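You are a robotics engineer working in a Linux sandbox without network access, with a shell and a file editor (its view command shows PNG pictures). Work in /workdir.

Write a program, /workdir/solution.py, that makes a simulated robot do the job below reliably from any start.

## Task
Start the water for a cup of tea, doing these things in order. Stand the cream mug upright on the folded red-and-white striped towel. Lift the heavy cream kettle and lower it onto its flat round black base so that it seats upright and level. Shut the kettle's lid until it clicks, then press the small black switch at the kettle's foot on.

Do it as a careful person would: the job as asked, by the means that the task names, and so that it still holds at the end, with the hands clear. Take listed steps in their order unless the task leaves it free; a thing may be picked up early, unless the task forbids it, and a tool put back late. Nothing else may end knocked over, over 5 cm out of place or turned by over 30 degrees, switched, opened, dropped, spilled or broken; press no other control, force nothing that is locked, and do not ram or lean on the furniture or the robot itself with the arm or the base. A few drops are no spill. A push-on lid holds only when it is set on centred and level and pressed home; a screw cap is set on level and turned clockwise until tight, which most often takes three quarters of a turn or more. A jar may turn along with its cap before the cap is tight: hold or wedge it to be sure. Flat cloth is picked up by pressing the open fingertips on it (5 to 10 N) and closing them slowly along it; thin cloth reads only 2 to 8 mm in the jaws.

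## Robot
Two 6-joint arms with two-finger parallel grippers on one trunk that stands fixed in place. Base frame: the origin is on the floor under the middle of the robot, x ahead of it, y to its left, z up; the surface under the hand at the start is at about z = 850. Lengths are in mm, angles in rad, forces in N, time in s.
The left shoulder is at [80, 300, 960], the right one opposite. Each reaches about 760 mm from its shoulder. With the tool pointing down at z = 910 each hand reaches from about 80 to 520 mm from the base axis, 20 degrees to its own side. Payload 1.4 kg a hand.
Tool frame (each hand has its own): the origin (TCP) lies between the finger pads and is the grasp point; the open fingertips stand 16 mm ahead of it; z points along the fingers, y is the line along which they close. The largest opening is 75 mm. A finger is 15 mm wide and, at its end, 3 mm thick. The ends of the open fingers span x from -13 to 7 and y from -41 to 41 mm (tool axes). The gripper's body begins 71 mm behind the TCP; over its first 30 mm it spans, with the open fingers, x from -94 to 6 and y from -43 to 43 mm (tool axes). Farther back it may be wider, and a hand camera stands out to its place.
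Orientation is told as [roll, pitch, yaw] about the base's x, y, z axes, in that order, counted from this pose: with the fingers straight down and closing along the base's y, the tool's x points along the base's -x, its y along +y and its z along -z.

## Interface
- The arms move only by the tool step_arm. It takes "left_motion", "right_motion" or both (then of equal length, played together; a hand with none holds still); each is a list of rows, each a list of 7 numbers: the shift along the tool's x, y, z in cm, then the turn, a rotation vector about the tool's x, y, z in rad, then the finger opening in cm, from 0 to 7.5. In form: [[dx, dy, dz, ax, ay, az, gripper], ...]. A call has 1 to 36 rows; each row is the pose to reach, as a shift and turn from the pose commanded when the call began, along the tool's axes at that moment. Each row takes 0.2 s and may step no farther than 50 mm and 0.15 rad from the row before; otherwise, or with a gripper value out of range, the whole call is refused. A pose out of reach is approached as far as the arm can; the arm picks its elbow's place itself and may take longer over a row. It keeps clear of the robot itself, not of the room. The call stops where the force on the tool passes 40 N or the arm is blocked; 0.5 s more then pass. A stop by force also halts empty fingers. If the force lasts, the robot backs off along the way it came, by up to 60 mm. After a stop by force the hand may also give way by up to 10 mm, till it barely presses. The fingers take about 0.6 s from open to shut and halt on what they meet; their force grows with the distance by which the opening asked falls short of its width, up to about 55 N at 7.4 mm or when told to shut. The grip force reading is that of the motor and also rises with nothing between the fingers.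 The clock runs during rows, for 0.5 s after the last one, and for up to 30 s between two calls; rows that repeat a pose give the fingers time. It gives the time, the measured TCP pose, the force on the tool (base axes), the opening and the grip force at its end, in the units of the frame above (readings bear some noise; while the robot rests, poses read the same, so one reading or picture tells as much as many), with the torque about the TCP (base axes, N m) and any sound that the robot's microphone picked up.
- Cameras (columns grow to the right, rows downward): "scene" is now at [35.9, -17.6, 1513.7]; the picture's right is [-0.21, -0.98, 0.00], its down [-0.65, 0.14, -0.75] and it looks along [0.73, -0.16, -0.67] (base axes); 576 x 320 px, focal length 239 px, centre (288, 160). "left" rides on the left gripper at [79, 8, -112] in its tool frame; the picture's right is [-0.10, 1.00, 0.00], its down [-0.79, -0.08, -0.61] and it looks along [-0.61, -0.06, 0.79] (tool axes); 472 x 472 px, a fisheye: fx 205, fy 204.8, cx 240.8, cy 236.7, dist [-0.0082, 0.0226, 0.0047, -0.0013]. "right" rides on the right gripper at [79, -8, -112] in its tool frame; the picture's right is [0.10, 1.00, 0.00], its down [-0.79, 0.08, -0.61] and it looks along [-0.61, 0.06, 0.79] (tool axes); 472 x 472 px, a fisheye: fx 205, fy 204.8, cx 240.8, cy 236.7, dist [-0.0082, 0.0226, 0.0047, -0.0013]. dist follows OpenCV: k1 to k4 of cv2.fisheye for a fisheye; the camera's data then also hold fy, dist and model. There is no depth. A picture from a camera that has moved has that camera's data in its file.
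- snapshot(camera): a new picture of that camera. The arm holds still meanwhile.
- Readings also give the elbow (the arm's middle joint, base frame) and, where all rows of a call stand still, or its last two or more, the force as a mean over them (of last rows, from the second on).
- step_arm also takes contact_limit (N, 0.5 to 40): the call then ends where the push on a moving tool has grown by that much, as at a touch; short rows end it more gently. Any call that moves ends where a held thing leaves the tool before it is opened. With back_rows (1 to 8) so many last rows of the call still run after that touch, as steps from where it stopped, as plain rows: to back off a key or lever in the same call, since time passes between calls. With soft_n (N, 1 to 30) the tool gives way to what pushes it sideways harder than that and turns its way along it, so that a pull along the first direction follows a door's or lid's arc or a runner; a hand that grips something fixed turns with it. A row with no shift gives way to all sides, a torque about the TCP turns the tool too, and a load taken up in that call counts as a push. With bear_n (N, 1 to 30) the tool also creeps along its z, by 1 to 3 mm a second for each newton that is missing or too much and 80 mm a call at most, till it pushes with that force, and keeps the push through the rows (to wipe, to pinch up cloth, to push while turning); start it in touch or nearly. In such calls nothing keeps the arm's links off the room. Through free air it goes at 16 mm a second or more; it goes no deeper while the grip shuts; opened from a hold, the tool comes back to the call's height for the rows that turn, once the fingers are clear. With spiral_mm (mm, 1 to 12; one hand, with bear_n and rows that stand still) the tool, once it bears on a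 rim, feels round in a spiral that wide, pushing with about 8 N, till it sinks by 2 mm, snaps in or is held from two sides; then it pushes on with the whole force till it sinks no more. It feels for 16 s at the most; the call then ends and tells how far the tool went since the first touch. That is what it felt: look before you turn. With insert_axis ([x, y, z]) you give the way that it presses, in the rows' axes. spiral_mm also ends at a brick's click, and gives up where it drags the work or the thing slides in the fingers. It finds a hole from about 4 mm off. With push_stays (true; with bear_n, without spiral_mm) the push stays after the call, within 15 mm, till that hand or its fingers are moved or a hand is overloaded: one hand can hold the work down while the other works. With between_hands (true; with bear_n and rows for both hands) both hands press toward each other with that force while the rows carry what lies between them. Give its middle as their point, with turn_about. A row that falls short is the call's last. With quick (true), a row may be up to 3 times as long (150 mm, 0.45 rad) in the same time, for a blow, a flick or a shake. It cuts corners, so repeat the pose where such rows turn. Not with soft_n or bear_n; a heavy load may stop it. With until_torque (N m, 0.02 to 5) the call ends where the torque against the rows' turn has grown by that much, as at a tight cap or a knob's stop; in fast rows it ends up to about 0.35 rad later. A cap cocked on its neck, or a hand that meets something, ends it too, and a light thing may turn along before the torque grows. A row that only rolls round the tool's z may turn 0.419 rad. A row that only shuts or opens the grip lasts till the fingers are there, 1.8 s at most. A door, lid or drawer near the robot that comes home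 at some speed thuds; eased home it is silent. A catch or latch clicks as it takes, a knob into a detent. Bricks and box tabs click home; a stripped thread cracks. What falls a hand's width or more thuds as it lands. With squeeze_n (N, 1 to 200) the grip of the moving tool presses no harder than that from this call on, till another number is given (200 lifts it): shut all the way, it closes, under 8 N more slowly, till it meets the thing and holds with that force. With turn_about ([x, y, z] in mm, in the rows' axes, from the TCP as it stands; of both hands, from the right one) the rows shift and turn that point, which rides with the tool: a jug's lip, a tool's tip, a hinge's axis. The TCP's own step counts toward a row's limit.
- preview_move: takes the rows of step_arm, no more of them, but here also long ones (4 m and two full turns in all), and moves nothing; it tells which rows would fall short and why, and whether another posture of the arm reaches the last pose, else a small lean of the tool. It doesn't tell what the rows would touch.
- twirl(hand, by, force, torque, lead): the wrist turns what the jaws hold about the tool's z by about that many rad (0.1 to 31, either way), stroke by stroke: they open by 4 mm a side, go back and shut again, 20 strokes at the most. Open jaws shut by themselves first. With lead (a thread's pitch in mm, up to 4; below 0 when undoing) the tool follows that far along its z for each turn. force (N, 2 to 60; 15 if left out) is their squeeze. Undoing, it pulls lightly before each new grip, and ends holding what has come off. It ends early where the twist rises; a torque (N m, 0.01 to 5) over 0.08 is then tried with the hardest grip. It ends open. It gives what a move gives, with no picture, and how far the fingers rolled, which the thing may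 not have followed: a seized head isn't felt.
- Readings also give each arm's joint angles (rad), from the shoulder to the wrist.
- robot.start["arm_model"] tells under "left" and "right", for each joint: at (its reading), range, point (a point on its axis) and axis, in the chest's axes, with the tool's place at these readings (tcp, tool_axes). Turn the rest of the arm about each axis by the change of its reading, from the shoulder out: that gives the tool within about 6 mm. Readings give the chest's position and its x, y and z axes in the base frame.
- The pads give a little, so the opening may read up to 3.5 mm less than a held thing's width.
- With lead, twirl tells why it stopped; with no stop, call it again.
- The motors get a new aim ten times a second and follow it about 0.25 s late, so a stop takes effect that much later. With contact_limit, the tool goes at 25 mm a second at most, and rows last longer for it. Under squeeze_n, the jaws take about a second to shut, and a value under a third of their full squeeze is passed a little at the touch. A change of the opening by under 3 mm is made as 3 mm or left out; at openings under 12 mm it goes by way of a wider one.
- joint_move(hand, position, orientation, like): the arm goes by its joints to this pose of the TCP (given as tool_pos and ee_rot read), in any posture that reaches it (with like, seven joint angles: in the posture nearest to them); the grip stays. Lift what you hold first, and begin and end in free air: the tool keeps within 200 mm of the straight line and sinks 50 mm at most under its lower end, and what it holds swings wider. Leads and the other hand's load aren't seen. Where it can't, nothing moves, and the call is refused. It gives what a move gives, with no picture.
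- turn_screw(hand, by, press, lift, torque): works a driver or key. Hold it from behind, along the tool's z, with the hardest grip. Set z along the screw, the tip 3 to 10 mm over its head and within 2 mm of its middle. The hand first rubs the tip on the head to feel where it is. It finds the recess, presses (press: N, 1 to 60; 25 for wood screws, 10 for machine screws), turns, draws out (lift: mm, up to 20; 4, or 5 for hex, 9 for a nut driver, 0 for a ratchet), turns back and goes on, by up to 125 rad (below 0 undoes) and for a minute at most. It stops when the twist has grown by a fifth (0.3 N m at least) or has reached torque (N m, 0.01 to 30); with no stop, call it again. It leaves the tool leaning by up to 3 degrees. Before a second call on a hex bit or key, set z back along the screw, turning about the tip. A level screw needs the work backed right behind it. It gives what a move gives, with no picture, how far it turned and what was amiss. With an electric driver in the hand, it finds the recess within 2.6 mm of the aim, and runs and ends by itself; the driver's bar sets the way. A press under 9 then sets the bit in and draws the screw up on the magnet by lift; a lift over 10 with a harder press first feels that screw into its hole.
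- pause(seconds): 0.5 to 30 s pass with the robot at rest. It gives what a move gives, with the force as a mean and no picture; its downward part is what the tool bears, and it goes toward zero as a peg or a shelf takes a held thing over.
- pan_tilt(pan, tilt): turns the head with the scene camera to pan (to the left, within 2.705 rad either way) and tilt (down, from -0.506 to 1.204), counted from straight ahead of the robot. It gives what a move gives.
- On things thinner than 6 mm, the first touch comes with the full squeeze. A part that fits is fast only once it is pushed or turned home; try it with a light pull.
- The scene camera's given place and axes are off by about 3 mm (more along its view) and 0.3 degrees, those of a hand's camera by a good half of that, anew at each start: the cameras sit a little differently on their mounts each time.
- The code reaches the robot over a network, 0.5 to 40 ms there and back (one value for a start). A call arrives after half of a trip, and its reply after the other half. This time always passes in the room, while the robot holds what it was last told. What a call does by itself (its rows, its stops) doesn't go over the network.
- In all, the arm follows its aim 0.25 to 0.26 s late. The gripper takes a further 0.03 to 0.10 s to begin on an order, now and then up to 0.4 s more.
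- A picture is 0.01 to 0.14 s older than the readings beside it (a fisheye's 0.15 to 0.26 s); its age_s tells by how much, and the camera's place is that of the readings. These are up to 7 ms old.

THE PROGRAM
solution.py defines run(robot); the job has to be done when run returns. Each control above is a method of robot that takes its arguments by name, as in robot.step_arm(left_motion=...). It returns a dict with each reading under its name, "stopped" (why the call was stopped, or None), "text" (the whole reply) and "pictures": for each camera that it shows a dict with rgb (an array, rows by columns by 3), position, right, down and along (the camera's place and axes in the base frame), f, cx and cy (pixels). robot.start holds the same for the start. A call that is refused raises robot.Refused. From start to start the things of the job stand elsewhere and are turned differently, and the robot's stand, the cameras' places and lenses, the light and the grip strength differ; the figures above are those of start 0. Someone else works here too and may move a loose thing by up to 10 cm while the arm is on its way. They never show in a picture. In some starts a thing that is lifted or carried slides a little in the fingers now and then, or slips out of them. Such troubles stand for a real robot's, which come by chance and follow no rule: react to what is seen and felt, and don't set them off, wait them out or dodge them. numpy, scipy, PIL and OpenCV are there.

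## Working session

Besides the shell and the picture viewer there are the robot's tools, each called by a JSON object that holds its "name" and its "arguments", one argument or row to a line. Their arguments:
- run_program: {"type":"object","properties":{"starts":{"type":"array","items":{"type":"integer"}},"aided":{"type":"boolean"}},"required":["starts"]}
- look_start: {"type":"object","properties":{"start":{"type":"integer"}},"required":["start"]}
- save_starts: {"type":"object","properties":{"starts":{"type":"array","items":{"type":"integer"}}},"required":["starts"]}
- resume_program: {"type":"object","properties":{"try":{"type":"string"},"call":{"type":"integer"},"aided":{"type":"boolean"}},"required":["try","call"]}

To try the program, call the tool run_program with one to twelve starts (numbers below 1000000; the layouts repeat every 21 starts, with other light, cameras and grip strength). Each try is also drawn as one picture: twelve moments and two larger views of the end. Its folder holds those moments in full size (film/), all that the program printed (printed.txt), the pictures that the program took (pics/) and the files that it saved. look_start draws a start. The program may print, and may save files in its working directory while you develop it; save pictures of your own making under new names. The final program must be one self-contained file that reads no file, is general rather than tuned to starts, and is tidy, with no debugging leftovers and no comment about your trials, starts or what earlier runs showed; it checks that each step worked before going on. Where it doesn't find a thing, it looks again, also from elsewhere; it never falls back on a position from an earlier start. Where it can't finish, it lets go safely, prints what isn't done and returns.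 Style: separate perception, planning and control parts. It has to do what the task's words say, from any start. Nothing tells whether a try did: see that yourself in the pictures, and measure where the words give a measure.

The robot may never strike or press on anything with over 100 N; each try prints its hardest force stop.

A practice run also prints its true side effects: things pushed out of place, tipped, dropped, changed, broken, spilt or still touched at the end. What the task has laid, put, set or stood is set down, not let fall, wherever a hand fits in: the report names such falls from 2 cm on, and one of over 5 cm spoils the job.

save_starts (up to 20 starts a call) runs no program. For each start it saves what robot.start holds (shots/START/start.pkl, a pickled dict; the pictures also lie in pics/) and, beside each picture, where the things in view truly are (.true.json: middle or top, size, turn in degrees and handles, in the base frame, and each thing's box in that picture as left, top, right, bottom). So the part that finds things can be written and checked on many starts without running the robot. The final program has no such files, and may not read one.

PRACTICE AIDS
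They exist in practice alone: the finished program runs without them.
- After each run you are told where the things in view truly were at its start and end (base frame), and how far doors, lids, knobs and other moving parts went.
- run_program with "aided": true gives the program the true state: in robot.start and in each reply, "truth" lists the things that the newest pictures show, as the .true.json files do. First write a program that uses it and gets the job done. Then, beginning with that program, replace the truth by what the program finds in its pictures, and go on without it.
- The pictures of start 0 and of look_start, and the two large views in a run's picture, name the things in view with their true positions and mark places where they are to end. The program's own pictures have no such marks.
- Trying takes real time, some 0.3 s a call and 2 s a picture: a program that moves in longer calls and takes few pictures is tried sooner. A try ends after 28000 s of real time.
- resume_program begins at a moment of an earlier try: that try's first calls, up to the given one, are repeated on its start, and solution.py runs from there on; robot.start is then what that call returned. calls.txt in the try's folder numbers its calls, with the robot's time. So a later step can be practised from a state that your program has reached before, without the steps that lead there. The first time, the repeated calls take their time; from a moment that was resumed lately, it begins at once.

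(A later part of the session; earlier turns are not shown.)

```bash
cd /workdir && cat src/00_head* src/10_geometry* src/20_shapes*
```

```text
"""Start the water for tea: mug on the towel, kettle on its base, lid shut, switch on.

Parts: geometry, shapes, perception, planning, control, and the job itself.
Lengths are in mm, angles in rad, poses are 4 x 4 matrices in the robot's base frame.
"""
from contextlib import suppress
from typing import NamedTuple

import cv2
import numpy as np
from scipy.ndimage import map_coordinates
from scipy.spatial.transform import Rotation

COUNTER_Z = 850.0
DEG = np.pi / 180
X, Y, Z = np.eye(3)
FINGERS_DOWN = np.diag([-1.0, 1.0, -1.0])


class Trouble(Exception):
    """A step did not work out; the message says what was seen or felt."""


# ======================================================================== geometry

def unit(v):
    return v / np.maximum(np.linalg.norm(v, axis=-1, keepdims=True), 1e-9)


def wrap(angle):
    return (angle + np.pi) % (2 * np.pi) - np.pi


def polar(radius, angle, z=0.0):
    return np.stack(np.broadcast_arrays(radius * np.cos(angle), radius * np.sin(angle), z), -1)


def bearing(v):
    return np.arctan2(v[..., 1], v[..., 0])


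def turn(rotvec):
    return Rotation.from_rotvec(rotvec).as_matrix()


def rotvec(matrix):
    return Rotation.from_matrix(matrix).as_rotvec()


def make_pose(position=(0, 0, 0), rotation=np.eye(3)):
    pose = np.eye(4)
    pose[:3, :3], pose[:3, 3] = rotation, position
    return pose


def upright(x, y, z, yaw=0.0):
    return make_pose((x, y, z), turn(yaw * Z))


def aimed(position, heading, tilt, roll=0.0):
    """Tool pose with the fingers raised by tilt from straight down, toward heading."""
    return make_pose(position, turn(heading * Z) @ turn(-tilt * Y) @ FINGERS_DOWN @ turn(roll * Z))


def inverse(pose):
    return make_pose(-pose[:3, :3].T @ pose[:3, 3], pose[:3, :3].T)


def to_world(pose, points):
    return np.asarray(points, float) @ pose[:3, :3].T + pose[:3, 3]


def to_local(pose, points):
    return (points - pose[:3, 3]) @ pose[:3, :3]


def shifted(pose, shift):
    return make_pose(pose[:3, 3] + shift, pose[:3, :3])


def displaced(pose, step, pivot=None):
    """The pose shifted by step[:3] and turned by step[3:] about the pivot (its origin if None)."""
    pivot = pose[:3, 3] if pivot is None else pivot
    spin = turn(step[3:])
    return make_pose(pivot + spin @ (pose[:3, 3] - pivot) + step[:3], spin @ pose[:3, :3])


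def difference(start, end):
    """The step with which displaced() takes start to end."""
    return np.r_[end[:3, 3] - start[:3, 3], rotvec(end[:3, :3] @ start[:3, :3].T)]


def gap(start, end):
    """Distance and angle between two poses."""
    step = difference(start, end)
    return np.linalg.norm(step[:3]), np.linalg.norm(step[3:])


def between(start, end, stride, swing):
    """Poses along the straight way, at most stride and swing apart; the last one is end."""
    step = difference(start, end)
    count = max(1, int(np.ceil(max(np.linalg.norm(step[:3]) / stride, np.linalg.norm(step[3:]) / swing))))
    return [displaced(start, step * k / count) for k in range(1, count + 1)]


def yaw_of(pose):
    return bearing(pose[:3, 0])


def lean_of(pose):
    return np.arccos(np.clip(pose[2, 2], -1, 1))


def levelled(pose):
    return upright(*pose[:3, 3], yaw_of(pose))


def distance_to_path(points, path):
    """Distance from each point to a polyline."""
    start, along = path[:-1], np.diff(path, axis=0)
    offset = points[..., None, :] - start
    share = np.clip((offset * along).sum(-1) / (along * along).sum(-1), 0, 1)
    return np.sqrt(((offset - share[..., None] * along) ** 2).sum(-1).min(-1))


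def distance_to_drum(points, radius, bottom, top):
    """Signed distance to an upright cylinder round the z axis."""
    out = np.hypot(points[..., 0], points[..., 1]) - radius
    over = np.maximum(bottom - points[..., 2], points[..., 2] - top)
    return np.hypot(np.maximum(out, 0), np.maximum(over, 0)) + np.minimum(np.maximum(out, over), 0)


# ======================================================================== shapes
# A shape's origin is the middle of its underside; its x points to the handle.
# An outline is an array of rows: point, tangent, outward direction, and shade. The shade's sign tells
# whether the edge's inner side is the brighter or the darker one, its size how sure the edge is to show.

BRIGHT, DARK, PERHAPS_DARK = 1.0, -1.0, -0.3


def edge_rows(points, tangents, outward, shade):
    points, tangents, outward = np.broadcast_arrays(points, tangents, outward)
    return np.c_[points, tangents, outward, np.full(len(points), shade)]


def side_edges(profile, eye, count, shade):
    """The two flanks of a turned body whose profile lists (radius, height)."""
    z = np.linspace(profile[0, 1] + 2, profile[-1, 1] - 2, count)
    radius, below, above = (np.interp(z + dz, profile[:, 1], profile[:, 0]) for dz in (0, -2, 2))
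    slope = (above - below) / 4
    half = np.arccos(np.clip((radius - slope * (z - eye[2])) / max(np.hypot(*eye[:2]), 1), -1, 1))
    return np.concatenate([edge_rows(polar(radius, a, z), polar(slope, a, 1.0), polar(1.0, a), shade)
                           for a in (bearing(eye) + half, bearing(eye) - half)])


def ring_edges(radius, z, eye, first, last, count, outward, shade):
    """Part of a level circle; the angles count from the side that faces the eye."""
    a = bearing(eye) + np.linspace(first, last, count)
    return edge_rows(polar(radius, a, z), polar(1.0, a + np.pi / 2), polar(outward[0], a, outward[1]), shade)


def tube_edges(path, radii, eye, shade):
    tangents = unit(np.gradient(path, axis=0))
    across = unit(np.cross(tangents, eye - path))
    offset = across * radii ** 2 / np.linalg.norm(across * radii, axis=1, keepdims=True)
    return np.concatenate([edge_rows(path + s * offset, tangents, s * across, shade) for s in (1, -1)])


def line_edges(start, end, count, outward, shade):
    share = (np.arange(count)[:, None] + 0.5) / count
    return edge_rows(start + share * (end - start), unit(end - start), outward, shade)


def moved_edges(pose, rows):
    spin = pose[:3, :3].T
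    return np.c_[to_world(pose, rows[:, :3]), rows[:, 3:6] @ spin, rows[:, 6:9] @ spin, rows[:, 9]]


def skin_of(profile):
    """Points all over a turned body."""
    return polar(profile[:, :1], np.arange(16) * np.pi / 8, profile[:, 1:]).reshape(-1, 3)


def in_handle_plane(points):
    return np.insert(np.array(points, float), 1, 0.0, axis=1)


class Mug:
    RADIUS, HEIGHT, SIZE, SHADE = 39.5, 95.0, 95.0, BRIGHT
    WEIGHT, MASS_CENTRE, PIVOT = 3.0, np.array([4.0, 0, 45]), np.zeros(3)
    PROFILE = np.array([(38.0, 8), (38.7, 20), (39.5, 55), (40.0, 93)])
    HANDLE = in_handle_plane([(48, 80.5), (56, 80.5), (64, 76), (70, 67), (72.5, 56), (71.5, 44),
                              (66, 33), (58, 24), (49, 17.5)])

    def round_edges(self, eye):
        top = np.pi * (eye[2] > self.HEIGHT)
        return np.concatenate([side_edges(self.PROFILE, eye, 11, BRIGHT),
                               ring_edges(37.6, 2.0, eye, -65 * DEG, 65 * DEG, 14, (1, -1), BRIGHT),
                               ring_edges(38.7, 94.5, eye, top - 68 * DEG, top + 68 * DEG, 14, (0.3, 1), BRIGHT)])

    def other_edges(self, eye):
        rows = tube_edges(self.HANDLE, np.array([4.5, 6.2, 4.5]), eye, BRIGHT)
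        behind = rows[:, None, :3] + unit(rows[:, :3] - eye)[:, None] * np.arange(0, 90, 6)[:, None]
        return rows[self.body_distance(behind).min(1) > 2]

    def body_distance(self, points):
        return distance_to_drum(points, self.RADIUS - 1.5, 3, self.HEIGHT - 1.5)

    def distance(self, points):
        return np.minimum(self.body_distance(points), distance_to_path(points, self.HANDLE[::2]) - 5)

    def skin(self):
        return np.r_[skin_of(self.PROFILE), self.HANDLE + 5 * X]


class Base:
    RADIUS, HEIGHT, SIZE, SHADE = 88.5, 23.0, 95.0, DARK
    SEAT, PLAY = 17.0, 5.5  # the floor of its recess, and how far off centre the kettle still fits into that

    def round_edges(self, eye):
        half = np.arccos(min(1.0, self.RADIUS / max(np.hypot(*eye[:2]), 1)))
        return np.concatenate([
            ring_edges(self.RADIUS, 0.0, eye, 0.1 - half, half - 0.1, 28, (1, -1), DARK),
            ring_edges(self.RADIUS, self.HEIGHT, eye, half + 0.1, 2 * np.pi - half - 0.1, 28, (1, 1), DARK),
            side_edges(np.array([(self.RADIUS, 0), (self.RADIUS, self.HEIGHT)]), eye, 3, DARK)])

    def other_edges(self, eye):
        return np.zeros((0, 10))

    def distance(self, points):
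        return distance_to_drum(points, self.RADIUS - 1, 1, self.HEIGHT - 1)


class Towel:
    RADIUS, HEIGHT, SIZE = 113.0, 17.0, 115.0
    SIDE, SEAT = 160.0, 17.0

    def distance(self, points):
        out = np.abs(points - self.HEIGHT / 2 * Z) - np.array([self.SIDE, self.SIDE, self.HEIGHT]) / 2
        return np.linalg.norm(np.maximum(out, 0), axis=-1) + np.minimum(out.max(-1), 0)


class Kettle:
    RADIUS, HEIGHT, SIZE, SHADE = 78.0, 196.0, 320.0, BRIGHT
    WEIGHT, MASS_CENTRE = 14.0, np.array([8.0, 0, 80])
    PIVOT = np.array([-45.0, 0, 0])  # it turns about this point when its handle is swung aside
    PROFILE = np.array([(78.2, 15), (77.9, 30), (73.8, 70), (68.5, 120), (63.7, 165), (60.4, 188)])
    HANDLE = in_handle_plane([
        (72, 177.3), (80, 178), (88, 178.6), (97, 178.6), (107, 175.5), (115, 169), (120, 160), (122.3, 149),
        (123, 139), (123.6, 129), (124.2, 119), (124.8, 109), (125.4, 99), (126, 89), (126.6, 78), (126.5, 66),
        (123, 55), (116, 47.5), (105, 43), (96, 40.3), (87, 37.6)])
    HANDLE_RADIUS = 11.0
    WINDOW_BEARING = -102 * DEG
    HINGE = np.array([62.0, 0, 199])
    LID_OPEN, LID_RADIUS, LID_MIDDLE, LID_LENGTH = 82 * DEG, 57.6, 59.6, 103.0
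    KNOB = np.array([-74.0, 0, 16])
    SWITCH_BEARING, SWITCH_TRAVEL = -60 * DEG, 14 * DEG
    PADDLE = np.array([42.0, 0, 0])

    def __init__(self, lid=LID_OPEN, switch=0.0):
        self.lid, self.switch = lid, switch

    def lid_frame(self):
        """Frame at the hinge in which the lid lies along -x, with its knob toward +z."""
        return make_pose(self.HINGE, turn(self.lid * Y))

    def switch_frame(self):
        """Frame at the switch's pivot in which its lever lies along +x."""
        return make_pose(polar(72.0, self.SWITCH_BEARING, 22.0), turn(self.SWITCH_BEARING * Z) @ turn(self.switch * Y))

    def radius_at(self, z):
        return np.interp(z, self.PROFILE[:, 1], self.PROFILE[:, 0])

    def round_edges(self, eye):
        parts = [side_edges(self.PROFILE, eye, 18, BRIGHT),
                 ring_edges(78.2, 15.0, eye, -62 * DEG, 62 * DEG, 22, (0, -1), BRIGHT),
                 ring_edges(77.2, 0.0, eye, -62 * DEG, 62 * DEG, 16, (1, -1), PERHAPS_DARK)]
        if eye[2] > self.HEIGHT + 35:
            parts.append(ring_edges(56.5, self.HEIGHT, eye, -60 * DEG, 60 * DEG, 14, (1, 0), DARK))
        return np.concatenate(parts)

    def other_edges(self, eye):
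        return np.concatenate([tube_edges(self.HANDLE, np.array([11.2, 10.5, 11.2]), eye, DARK),
                               self.window_edges(eye), self.lid_edges(eye), self.switch_edges(eye)])

    def window_edges(self, eye):
        if unit(eye[:2] - polar(70.0, self.WINDOW_BEARING)[:2]) @ polar(1.0, self.WINDOW_BEARING)[:2] < 0.5:
            return np.zeros((0, 10))
        z = np.linspace(40, 138, 9)
        radius, parts = self.radius_at(z) + 1, []
        for side, end in ((1, 34.1), (-1, 143.9)):
            a = self.WINDOW_BEARING + side * 12.2 / radius
            parts.append(edge_rows(polar(radius, a, z), Z, polar(1.0, a + side * np.pi / 2), DARK))
            a = self.WINDOW_BEARING + np.array([-0.06, 0.06])
            parts.append(edge_rows(polar(self.radius_at(end) + 1, a, end), polar(1.0, a + np.pi / 2), -side * Z, DARK))
        return np.concatenate(parts)

    def lid_edges(self, eye):
        frame = self.lid_frame()
        view = unit(to_local(frame, eye) + self.LID_MIDDLE * X)
        if abs(view[2]) < 0.35 or self.lid < 20 * DEG:
            return np.zeros((0, 10))
        a = np.pi + DEG * np.r_[np.linspace(45, 140, 8), -np.linspace(45, 140, 8)]
        outward = polar(1.0, a)
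        points = self.LID_RADIUS * outward - self.LID_MIDDLE * X
        points[:, 2] = -0.7 - 1.3 * np.sign(view[2] * (outward @ view))
        front = -self.LID_LENGTH * X
        return moved_edges(frame, np.r_[edge_rows(points, polar(1.0, a + np.pi / 2), outward, PERHAPS_DARK),
                                        line_edges(front - 25 * Y, front + 25 * Y, 5, -X, PERHAPS_DARK)])

    def switch_edges(self, eye):
        frame = self.switch_frame()
        eye, parts = to_local(frame, eye), []
        for start, end, outward in (((30, 12.6), (51, 12.6), Y), ((30, -12.6), (51, -12.6), -Y),
                                    ((53.6, -10), (53.6, 10), X)):
            start, end = np.r_[start, 0.0], np.r_[end, 0.0]
            z = -3.7 if outward @ (eye - start) * eye[2] > 0 else 1.0
            parts.append(line_edges(start + z * Z, end + z * Z, 3, outward, DARK))
        return moved_edges(frame, np.concatenate(parts))

    def body_distance(self, points):
        return distance_to_drum(points, self.radius_at(points[..., 2]) - 1, 1, self.HEIGHT - 1)

    def handle_distance(self, points):
        return distance_to_path(points, self.HANDLE[[0, 3, 5, 7, 15, 17, 20]]) - self.HANDLE_RADIUS

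    def lid_distance(self, points):
        points = to_local(self.lid_frame(), points)
        disc = np.maximum(distance_to_drum(points + self.LID_MIDDLE * X, self.LID_RADIUS - 1, -1, 1),
                          -points[..., 0] - self.LID_LENGTH + 1)
        return np.minimum(disc, np.linalg.norm(points - self.KNOB, axis=-1) - 12)

    def knob_distance(self, points):
        return np.linalg.norm(to_local(self.lid_frame(), points) - self.KNOB, axis=-1) - 12

    def switch_distance(self, points):
        return distance_to_drum(to_local(self.switch_frame(), points) - self.PADDLE, 12.0, -3, 1)

    def distance(self, points):
        return np.minimum.reduce([self.body_distance(points), self.handle_distance(points),
                                  self.lid_distance(points), self.switch_distance(points)])

    def skin(self):
        return np.r_[skin_of(self.PROFILE[::2]), self.HANDLE[::3] + 11 * X, to_world(self.switch_frame(), [(54, 0, 0)])]


class Gripper:
    """The hand's solids in the tool frame; the opening is in mm."""
    TIP = np.array([7.0, 0, 16])  # the lowest edge of the shut fingers
    FINGER = np.array([(7, 0, 16), (-6, 0, 16), (7, 3, 16), (-6, 3, 16), (8, 0, -66), (8, 24, -58), (8, 24, -70),
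                       (-56, 0, -44), (-56, 16, -48), (-66, 24, -70), (-66, 0, -70)], float)
    BODY = np.array([(x, y, z) for x in (-96, 8) for y in (-44, 44) for z in (-60, -88)], float)
    MOTOR = np.concatenate([polar(31.0, np.arange(8) * np.pi / 4, z) - 44 * X for z in (-85.0, -200.0)])

    @classmethod
    def hulls(cls, opening):
        finger = cls.FINGER + Y * opening / 2
        return [finger, finger * (1, -1, 1), cls.BODY, cls.MOTOR]

    @classmethod
    def balls(cls, pose, opening):
        balls = np.r_[cls.finger_balls(opening), cls.body_balls()]
        return np.c_[to_world(pose, balls[:, :3]), balls[:, 3]]

    @staticmethod
    def finger_balls(opening):
        """Balls (centre, radius) that fill both fingers."""
        balls = [(x, opening / 2 + r, z, r) for z, r, xs in (
            (14, 2, (5, -4)), (4, 3, (4, -4, -13)), (-8, 4.5, (3, -10, -22)), (-21, 6, (2, -10, -22, -32)),
            (-36, 8, (0, -14, -28, -42)), (-56, 12, (-4, -22, -40, -58))) for x in xs]
        return np.r_[balls, np.array(balls) * (1, -1, 1, 1)]

    @staticmethod
    def body_balls():
        """Balls that fill the gripper's body, its motor and the camera on its stalk."""
        plate = [(x, y, -76, 15) for x in (-82, -57, -32, -7) for y in (-30, 0, 30)]
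        motor = [(-44, 0, z, 32) for z in (-105, -135, -165)]
        stalk = [(x, 0, -122, 10) for x in (0, 18, 36, 54)]
        return np.array(plate + motor + stalk + [(80, 0, -120, 22)], float)


class Thing:
    """A shape at a pose."""

    def __init__(self, name, shape, pose):
        self.name, self.shape, self.pose = name, shape, pose

    @property
    def position(self):
        return self.pose[:3, 3]

    def at(self, pose):
        return Thing(self.name, self.shape, pose)

    def outline(self, eye, round_only=False):
        eye = to_local(self.pose, eye)
        rows = self.shape.round_edges(eye)
        return moved_edges(self.pose, rows if round_only else np.r_[rows, self.shape.other_edges(eye)])

    def part(self, name):
        """The distance function of one part, such as "handle"."""
        return lambda points: getattr(self.shape, name + "_distance")(to_local(self.pose, points))

    def distance(self, points):
        """Signed distance of the points, exact only near the thing."""
        local = to_local(self.pose, points)
        result = distance_to_drum(local, min(self.shape.SIZE, 140.0), 0, self.shape.SIZE) + 1
        near = result < 60
        result[near] = self.shape.distance(local[near])
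        return result
```

```bash
cd /workdir && cat src/30_picture* src/35_finding*
```

```text
# ======================================================================== perception
# A spread is the expected error of a pose: x, y, z in mm, then turns about x, y, z.

def spread_of(across, up, lean, yaw):
    return np.array([across, across, up, lean * DEG, lean * DEG, yaw * DEG]) + 1e-6


def camera_pose(data):
    axes = np.array([data["right"], data["down"], data["along"]]).T
    return make_pose(data["position"], Rotation.from_matrix(axes).as_matrix())


class Picture:
    """One camera picture, with the camera's estimated pose and the pixels that the robot leaves clear."""
    DIRECTIONS = 12

    def __init__(self, data, pose, spread, pivot=None):
        self.data, self.pose, self.spread = data, pose, spread
        self.pivot = pose[:3, 3] if pivot is None else pivot
        self.rgb = np.asarray(data["rgb"], np.float32)
        green, blue = self.rgb[..., 1], self.rgb[..., 2]
        self.cream = cv2.GaussianBlur(np.maximum(green + 0.8 * (green - blue), 0), (0, 0), 0.7)
        self.clear = np.zeros(green.shape, np.uint8)
        self.clear[2:-2, 2:-2] = 1
        if "dist" in data:
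            v, u = np.indices(green.shape)
            self.clear[np.hypot(u - data["cx"], v - data["cy"]) > 0.48 * len(green)] = 0
        self._edge_distances = None

    @property
    def eye(self):
        return self.pose[:3, 3]

    def project(self, points):
        local, data = to_local(self.pose, points), self.data
        if "dist" in data:
            off_axis = np.maximum(np.hypot(local[..., 0], local[..., 1]), 1e-9)
            angle = np.arctan2(off_axis, local[..., 2])
            square = np.minimum(angle, 1.6) ** 2
            scale = angle * (1 + square * np.polyval(data["dist"][::-1], square)) / off_axis
        else:
            scale = 1 / np.maximum(local[..., 2], 1.0)
        return local[..., :2] * scale[..., None] * (data["f"], data.get("fy", data["f"])) + (data["cx"], data["cy"])

    def lookup(self, image, pixels):
        """The image's nearest values; those of its border stand for all that lies outside."""
        u, v = (np.clip(np.rint(pixels[..., k]), 0, image.shape[1 - k] - 1).astype(int) for k in (0, 1))
        return image[v, u]

    def cover(self, points, margin=0):
        """Mark the convex hull of these points as hidden."""
        hull = cv2.convexHull(np.rint(np.clip(self.project(points), -2000, 2000)).astype(np.int32))
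        cv2.fillConvexPoly(self.clear, hull, 0)
        if margin:
            cv2.polylines(self.clear, [hull], True, 0, 2 * margin)

    def cover_balls(self, balls):
        """Mark these balls (centre, radius) as hidden."""
        for centre, radius in zip(balls[:, :3], balls[:, 3]):
            ray = unit(centre - self.eye)
            if ray @ self.pose[:3, 2] > 0.35 and np.linalg.norm(centre - self.eye) > 1.5 * radius:
                across = unit(np.cross(ray, self.pose[:3, 1]))
                self.cover(centre + polar(radius, np.arange(10) * np.pi / 5)[:, :2] @ [across, np.cross(ray, across)])

    def shows(self, points, hiders):
        """Which points are in view. Each ray is followed to the eye, in strides as long as the room round it."""
        seen = self.lookup(self.clear, self.project(points)) > 0
        ray, length = unit(self.eye - points), np.linalg.norm(self.eye - points, axis=1)
        gone = np.full(len(points), 7.0)
        for _ in range(14):
            going = np.flatnonzero(seen & (gone < length))
            if not len(going) or not hiders:
                break
            room = np.min([t.distance(points[going] + gone[going, None] * ray[going]) for t in hiders], axis=0)
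            seen[going] = room > -1.2
            gone[going] += np.maximum(room, 0.35 * gone[going].clip(10, 40))
        return seen

    def edge_distances(self):
        """For each direction of falling brightness, each pixel's distance to such an edge."""
        if self._edge_distances is None:
            level = np.log(self.cream + 25)
            fall = [(-500 * cv2.Sobel(level, cv2.CV_32F, *order)).astype(np.int16) for order in ((1, 0), (0, 1))]
            edges = (cv2.Canny(*fall, 90, 200, L2gradient=True) > 0) & (self.clear > 0)
            direction = np.arctan2(fall[1], fall[0])
            self._edge_distances = np.stack([
                cv2.distanceTransform(np.uint8(~(edges & (np.cos(direction - a) > 0.88))), cv2.DIST_L2, 3)
                for a in 2 * np.pi * np.arange(self.DIRECTIONS) / self.DIRECTIONS], -1)
        return self._edge_distances


class Contour:
    """The part of a thing's outline that a picture should show."""

    def __init__(self, picture, thing, others=(), whole=False):
        """With whole, it is all of the outline that doesn't depend on the thing's turn, hidden or not."""
        rows = thing.outline(picture.eye, round_only=whole)
        if not whole:
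            rows = rows[picture.shows(rows[:, :3], [thing, *others])]
        self.picture, self.points = picture, rows[:, :3]
        self.shades, self.sureness = np.sign(rows[:, 9]), np.abs(rows[:, 9])
        self.pixels = picture.project(self.points)
        self.slopes = np.stack([picture.project(self.points + axis) - self.pixels for axis in (X, Y, Z)], -1)
        across = unit(np.einsum("nij,nj->ni", self.slopes, rows[:, 3:6]))[:, ::-1] * (1, -1)
        self.normals = across * np.sign(np.einsum("ni,nij,nj->n", across, self.slopes, rows[:, 6:9]))[:, None]

    def __len__(self):
        return len(self.points)

    def jacobian(self, pivot):
        """How far each edge moves outward, in pixels, for a small step of the thing about the pivot."""
        gradient = np.einsum("ni,nij->nj", self.normals, self.slopes)
        return np.c_[gradient, np.cross(self.points - pivot, gradient)]

    def nearness(self, steps, pivot, tolerance):
        """For each step of the thing, and each of its points: 1 on a fitting edge, 0 far from any, 0.4 if hidden."""
        spins = Rotation.from_rotvec(steps[:, 3:]).as_matrix()
        pixels = self.picture.project((self.points - pivot) @ spins.transpose(0, 2, 1) + pivot + steps[:, None, :3])
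        maps = self.picture.edge_distances()
        u, v = (np.clip(np.rint(pixels[..., k]), 0, maps.shape[1 - k] - 1).astype(int) for k in (0, 1))
        direction = np.rint(bearing(self.normals * self.shades[:, None]) * maps.shape[2] / (2 * np.pi)).astype(int)
        near = 1 / (1 + (maps[v, u, direction % maps.shape[2]] / tolerance) ** 2)
        return np.where(self.picture.clear[v, u] > 0, near, 0.4)

    def find_edges(self, reach):
        """The offset of the best edge within reach along each normal, and whether there is one."""
        offsets = np.arange(-reach - 1, reach + 1.01, 0.25)
        probes = self.pixels[:, None] + offsets[:, None] * self.normals[:, None]
        level = map_coordinates(self.picture.cream, [probes[..., 1], probes[..., 0]], order=1, mode="nearest")
        fall = (level[:, :-8] - level[:, 8:]) * self.shades[:, None]
        contrast = np.minimum(fall / (level[:, :-8] + level[:, 8:] + 30), 0.25)[:, 1:-1]
        offsets = offsets[5:-5]
        peaks = (fall[:, 1:-1] >= fall[:, :-2]) & (fall[:, 1:-1] > fall[:, 2:])
        merit = np.where(peaks, contrast * np.exp(-0.5 * (offsets / reach) ** 2), 0)
        return offsets[merit.argmax(1)], merit.max(1) > 0.03

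    def support(self):
        """The share of the contour that lies on an edge of the right kind; a missing edge counts by its sureness."""
        offsets, found = self.find_edges(2.5)
        matched = found & (np.abs(offsets) <= 1.3)
        return float(matched.sum() / max(np.maximum(matched, self.sureness).sum(), 1))


def contours_of(picture, things, hiders=()):
    everything = [*things, *hiders]
    return [Contour(picture, thing, [t for t in everything if t is not thing]) for thing in things]


def search_step(contours, pivot, spread, widest, tries=2000):
    """The rigid step within the spread that best lays the contours on edges, by annealed sampling."""
    contours = [c for c in contours if len(c)]
    if not contours:
        return np.zeros(6)
    random = np.random.default_rng(0)
    jacobian = np.concatenate([c.jacobian(pivot) for c in contours])
    stiffness = jacobian.T @ jacobian / len(jacobian)
    steps = np.r_[np.zeros((1, 6)), random.normal(size=(tries, 6)) * spread]
    for tolerance in np.geomspace(widest, 1.2, 6):
        merit = sum(c.nearness(steps, pivot, tolerance).sum(1) for c in contours) / len(jacobian)
        best = steps[np.argsort(0.004 * ((steps / spread) ** 2).sum(1) - merit)[:40]]
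        scatter = np.linalg.cholesky(np.linalg.inv(stiffness / (0.45 * tolerance) ** 2 + np.diag(4 / spread ** 2)))
        steps = np.r_[best, np.repeat(best, 15, 0) + random.normal(size=(600, 6)) @ scatter.T]
    return best[0]


def search_thing(pictures, thing, spread, widest, hiders=(), whole=False, pivot=None):
    """Move the thing to where the pictures show it."""
    contours = [Contour(picture, thing, hiders, whole) for picture in pictures]
    pivot = thing.position if pivot is None else pivot
    thing.pose = displaced(thing.pose, search_step(contours, pivot, spread, widest), pivot)


def search_camera(picture, things, hiders=()):
    """Move the picture's camera to where it shows the things as they stand."""
    step = search_step(contours_of(picture, things, hiders), picture.pivot, picture.spread, 7.0, tries=3000)
    picture.pose = inverse(displaced(np.eye(4), step, picture.pivot)) @ picture.pose


def refine(pictures, things, spreads, hiders=(), reaches=(4, 3, 2, 2), priors=None):
    """Fit the poses of things and cameras together to the edges, each held to its prior by its spread."""
    movers = [*things, *pictures]
    priors = priors or [m.pose for m in movers]
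    firmness = 1 / np.concatenate([*spreads, *(p.spread for p in pictures)]) ** 2
    for reach in reaches:
        pivots = [t.position for t in things] + [p.pivot for p in pictures]
        blocks, offsets = [], []
        for k, picture in enumerate(pictures, len(things)):
            for i, contour in enumerate(contours_of(picture, things, hiders)):
                offset, found = contour.find_edges(reach)
                block = np.zeros((len(contour), 6 * len(movers)))
                block[:, 6 * i:6 * i + 6] = contour.jacobian(pivots[i])
                block[:, 6 * k:6 * k + 6] = -contour.jacobian(pivots[k])
                blocks.append(block[found])
                offsets.append(offset[found])
        jacobian, offsets = np.concatenate(blocks), np.concatenate(offsets)
        gone = np.concatenate([difference(shifted(np.eye(4), pivot), m.pose @ inverse(prior) @ shifted(np.eye(4), pivot))
                               for m, prior, pivot in zip(movers, priors, pivots)])
        step = np.zeros(len(firmness))
        for _ in range(6):
            weights = 2 / (1 + ((offsets - jacobian @ step) / (0.35 * reach)) ** 2)
            step = np.linalg.solve(jacobian.T @ (jacobian * weights[:, None]) + np.diag(firmness),
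                                   jacobian.T @ (weights * offsets) - firmness * gone)
        for mover, part, pivot in zip(movers, step.reshape(-1, 6), pivots):
            mover.pose = displaced(mover.pose, part, pivot)


WORKTOP = np.array([(330.0, -720.0), (900.0, 720.0)])  # corners of the area that is searched
SUPPORTS = {"mug": "towel", "kettle": "base"}


def square_grid(reach, pitch):
    return np.stack(np.meshgrid(*[np.arange(-reach, reach + 1, pitch)] * 2, 0.0), -1).reshape(-1, 3)


def supports_among(things):
    return [thing for thing in things if thing.name in SUPPORTS.values()]


def ways_to_rest(thing, others):
    """The thing at its spot, flat on whatever lies there; near the towel's or the base's edge also leaning on that."""
    flat, leaning, radius = upright(*thing.position[:2], COUNTER_Z, yaw_of(thing.pose)), [], thing.shape.RADIUS
    probes = flat[:3, 3] + 9 * Z + [0 * X, X, Y]
    for support in supports_among(others) if thing.name in SUPPORTS else []:
        outside, *beside = support.shape.distance(to_local(support.pose, probes))
        if outside < 0:
            inward = support.position - flat[:3, 3]
            flat = shifted(flat, support.shape.SEAT * Z)
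            if support.name == "base" and np.linalg.norm(inward) > 2 * Base.PLAY:
                leaning.append(displaced(flat, np.r_[4 * Z, 3.5 * DEG * np.cross(Z, unit(inward))]))
        elif outside < radius + 6:
            lean, outward = np.arctan(support.shape.HEIGHT / (outside + radius)), unit(np.r_[beside - outside, 0])
            leaning.append(displaced(flat, np.r_[radius * np.sin(lean) * Z, lean * np.cross(Z, outward)]))
    return [thing.at(pose) for pose in (flat, *leaning)]


def resting_spread(thing, across, yaw):
    """Only a leaning thing's lean is in doubt."""
    return spread_of(across, 0, lean_of(thing.pose) / DEG / 4, yaw)


def upright_places(picture, thing, others, count):
    """The thing at the spots where its round outline lies best on edges."""
    tile, spots, merits, places = square_grid(56, 8), [], [], []
    for x in np.arange(WORKTOP[0, 0] + 60, WORKTOP[1, 0], 120):
        for y in np.arange(WORKTOP[0, 1] + 60, WORKTOP[1, 1], 120):
            middle = np.array([x, y, COUNTER_Z])
            contour = Contour(picture, thing.at(make_pose(middle)), whole=True)
            spots.append(middle + tile)
            merits.append(contour.nearness(np.c_[tile, 0 * tile], middle, 2.0).mean(1))
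    spots, merits = np.concatenate(spots), np.concatenate(merits)
    for _ in range(count):
        spot = spots[merits.argmax()]
        merits = np.where(np.linalg.norm(spots - spot, axis=1) < 40, 0, merits)
        places.append(thing.at(make_pose(first_surface(picture.eye, spot, others))))
    return places


def first_surface(eye, spot, others):
    """Where the line of sight to a spot on the counter meets the towel or the base; else the spot itself."""
    for support in supports_among(others):
        raised = spot + (eye - spot) * support.shape.SEAT / (eye - spot)[2]
        if support.distance(raised[None] - 8 * Z)[0] < 0:
            return raised
    return spot


def leaning_places(picture, thing, others, count):
    """The thing leaning on the towel or the base, at the spots where its round outline lies best on edges."""
    def merit(place):
        return Contour(picture, place, whole=True).nearness(np.zeros((1, 6)), place.position, 2.0).mean()

    places = [place for support in supports_among(others) for spot in support.position + square_grid(180, 12)
              for place in ways_to_rest(thing.at(make_pose(spot)), [support])[1:]]
    return sorted(places, key=merit)[-count:]


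def counter_level(picture):
    points = np.stack(np.meshgrid(np.arange(450, 800, 25), np.arange(-500, 500, 25), COUNTER_Z), -1).reshape(-1, 3)
    levels = picture.lookup(picture.cream, picture.project(points[picture.shows(points, [])]))
    return np.median(levels if len(levels) else picture.cream)


def are_bare(picture, spots, radius, hiders):
    """For each spot: whether all that the picture shows within the radius looks like the grey counter."""
    disc = polar(np.linspace(0.2, 1, 5)[:, None] * radius, np.arange(20) * np.pi / 10).reshape(-1, 3)
    points = (spots[:, None] + disc).reshape(-1, 3)
    pixels = picture.project(points)
    level, colour = picture.lookup(picture.cream, pixels) / counter_level(picture), picture.lookup(picture.rgb, pixels)
    colour = colour / np.median(picture.rgb, axis=(0, 1))
    odd = (level < 0.45) | (level > 1.5) | (colour[:, 0] > 1.3 * colour[:, 2])
    odd[odd] = picture.shows(points[odd] + 3 * Z, hiders)
    return odd.reshape(len(spots), len(disc)).sum(1) < 8


def has_its_shade(picture, thing, hiders):
    """Whether the thing's body shows as bright or as dark as it should, compared with the counter."""
    shape, facing = thing.shape, bearing(to_local(thing.pose, picture.eye))
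    angles, shares = (a.ravel() for a in np.meshgrid(np.linspace(-1, 1, 9), np.linspace(0.3, 0.9, 5)))
    if shape.SHADE == BRIGHT:
        body = to_world(thing.pose, polar(0.85 * shape.RADIUS, facing + angles, shares * shape.HEIGHT))
    else:
        body = to_world(thing.pose, polar(0.9 * shape.RADIUS * shares, 2.8 * angles, shape.HEIGHT))
    levels = picture.lookup(picture.cream, picture.project(body[picture.shows(body, hiders)])) / counter_level(picture)
    if len(levels) < 8:
        return False
    return np.median(levels) > 1.05 if shape.SHADE == BRIGHT else np.percentile(levels, 85) < 0.55


def face_handle(picture, thing, hiders):
    """Turn the thing about its axis to where the picture shows its handle; in doubt, as little as may be."""
    def merit(yaw):
        contour = Contour(picture, thing.at(thing.pose @ upright(0, 0, 0, yaw)), hiders)
        return (contour.nearness(np.zeros((1, 6)), thing.position, 1.5) - 0.5).sum() - 0.3 * abs(yaw)

    if thing.name in SUPPORTS:
        thing.pose = thing.pose @ upright(0, 0, 0, max(np.arange(-180, 180, 6) * DEG, key=merit))


def is_shown(picture, thing, hiders=(), least=0.6):
    """True or False; None if too little of the thing is in view to tell."""
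    contour = Contour(picture, thing, hiders)
    return contour.support() >= least if len(contour) >= 20 else None


def find_thing(picture, name, shape, others):
    """Search the counter for the mug, the kettle or the base; None if the picture doesn't show it."""
    best, best_merit = None, 0
    template, under = Thing(name, shape, np.eye(4)), others if name in SUPPORTS else []
    for thing in upright_places(picture, template, under, 5) + leaning_places(picture, template, under, 3):
        if not has_its_shade(picture, thing, others):
            continue
        search_thing([picture], thing, resting_spread(thing, 6, 0), 2.5, others, whole=True)
        face_handle(picture, thing, others)
        refine([picture], [thing], [resting_spread(thing, 5, 6)], others, reaches=(3, 2, 2))
        contour = Contour(picture, thing, others)
        merit = (contour.support() - 0.7) * len(contour)
        if len(contour) >= 25 and merit > best_merit:
            best, best_merit = thing, merit
    return best


def refit(picture, thing, others):
    """The thing near its last known spot, in the way to rest there that fits the picture best."""
    fits = ways_to_rest(thing, others)
    for fit in fits:
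        refine([picture], [fit], [resting_spread(fit, 4, 5)], others, reaches=(4, 3))
        face_handle(picture, fit, others)
        refine([picture], [fit], [resting_spread(fit, 4, 5)], others, reaches=(3, 2, 2))
    return max(fits, key=lambda fit: Contour(picture, fit, others).support())


def towel_evidence(picture, points, hiders):
    """For a grid of points: which are in view, which show striped cloth, and which its white stripes."""
    pixels = picture.project(points)
    colour = cv2.remap(picture.rgb, pixels.astype(np.float32), None, cv2.INTER_LINEAR)
    seen = picture.lookup(picture.clear, pixels) > 0
    if not seen.any():
        return seen, seen, seen
    colour /= np.median(picture.rgb[picture.clear > 0], axis=0) + 1
    red = seen & (colour[..., 0] > 1.6 * colour[..., 1:].max(-1)) & (colour[..., 0] > 0.3)
    cloth = cv2.morphologyEx(np.uint8(red), cv2.MORPH_CLOSE, np.ones((9, 9), np.uint8)) > 0
    near = cv2.dilate(np.uint8(red), np.ones((41, 41), np.uint8)) > 0
    seen[near] = picture.shows(points[near], hiders)
    return seen, cloth & seen, cloth & seen & ~red & (colour.min(-1) > 0.7)


def find_towel(pictures, hiders, expected=None):
    """Search the counter, seen from above, for a square of red and white stripes."""
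    cell = 4.0
    x, y = np.meshgrid(*(np.arange(low, high, cell) for low, high in WORKTOP.T), indexing="ij")
    points = np.stack([x, y, np.full(x.shape, COUNTER_Z + 0.6 * Towel.HEIGHT)], -1)
    seen, cloth, white = np.any([towel_evidence(picture, points, hiders) for picture in pictures], axis=0)
    evidence = 1.6 * cloth - 0.6 * seen
    pull = 0 if expected is None else np.minimum(np.linalg.norm(points - expected.position, axis=-1), 100) / 2000
    offsets = np.stack(np.meshgrid(*[np.arange(-36, 37) * cell] * 2, [0], indexing="ij"), -1)[:, :, 0]
    best, best_merit = None, 0.3
    for yaw in np.arange(0, 90, 7.5) * DEG:
        out = np.abs(offsets @ turn(yaw * Z)).max(-1) - Towel.SIDE / 2
        inside, rim = np.float32(out < 0), np.float32((out > 0) & (out < 24))
        sums = [cv2.filter2D(np.float32(image), -1, kernel / inside.sum(), borderType=cv2.BORDER_CONSTANT)
                for image, kernel in ((evidence, inside), (cloth, rim), (white, inside))]
        merit = (sums[0] - sums[1] - pull) * (sums[2] > 0.12 * sums[0])
        at = np.unravel_index(merit.argmax(), merit.shape)
        if merit[at] > best_merit:
            best, best_merit = Thing("towel", Towel(), upright(x[at], y[at], COUNTER_Z, yaw)), merit[at]
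    return best


def is_in_recess(kettle, base):
    """A kettle that has missed the recess rides up on the base's rim, on the side toward which it is off."""
    offset = (kettle.position - base.position) * (1, 1, 0)
    rise = kettle.position[2] - base.position[2] - Base.SEAT - Kettle.RADIUS * unit(offset) @ kettle.pose[:3, 2]
    return np.linalg.norm(offset) + rise < Base.PLAY + 3


def lamp_is_lit(picture, kettle):
    """Whether the switch glows blue, as it does while the kettle heats."""
    frame = kettle.pose @ Kettle(switch=Kettle.SWITCH_TRAVEL).switch_frame()
    patch = np.stack(np.meshgrid(np.arange(24, 56), np.arange(-14, 15), 1), -1).reshape(-1, 3)
    colour = picture.lookup(picture.rgb, picture.project(to_world(frame, patch)))
    colour /= np.median(picture.rgb[picture.clear > 0], axis=0) + 1
    return np.mean(colour[:, 2] > 1.35 * colour[:, 0] + 0.08) > 0.06
```

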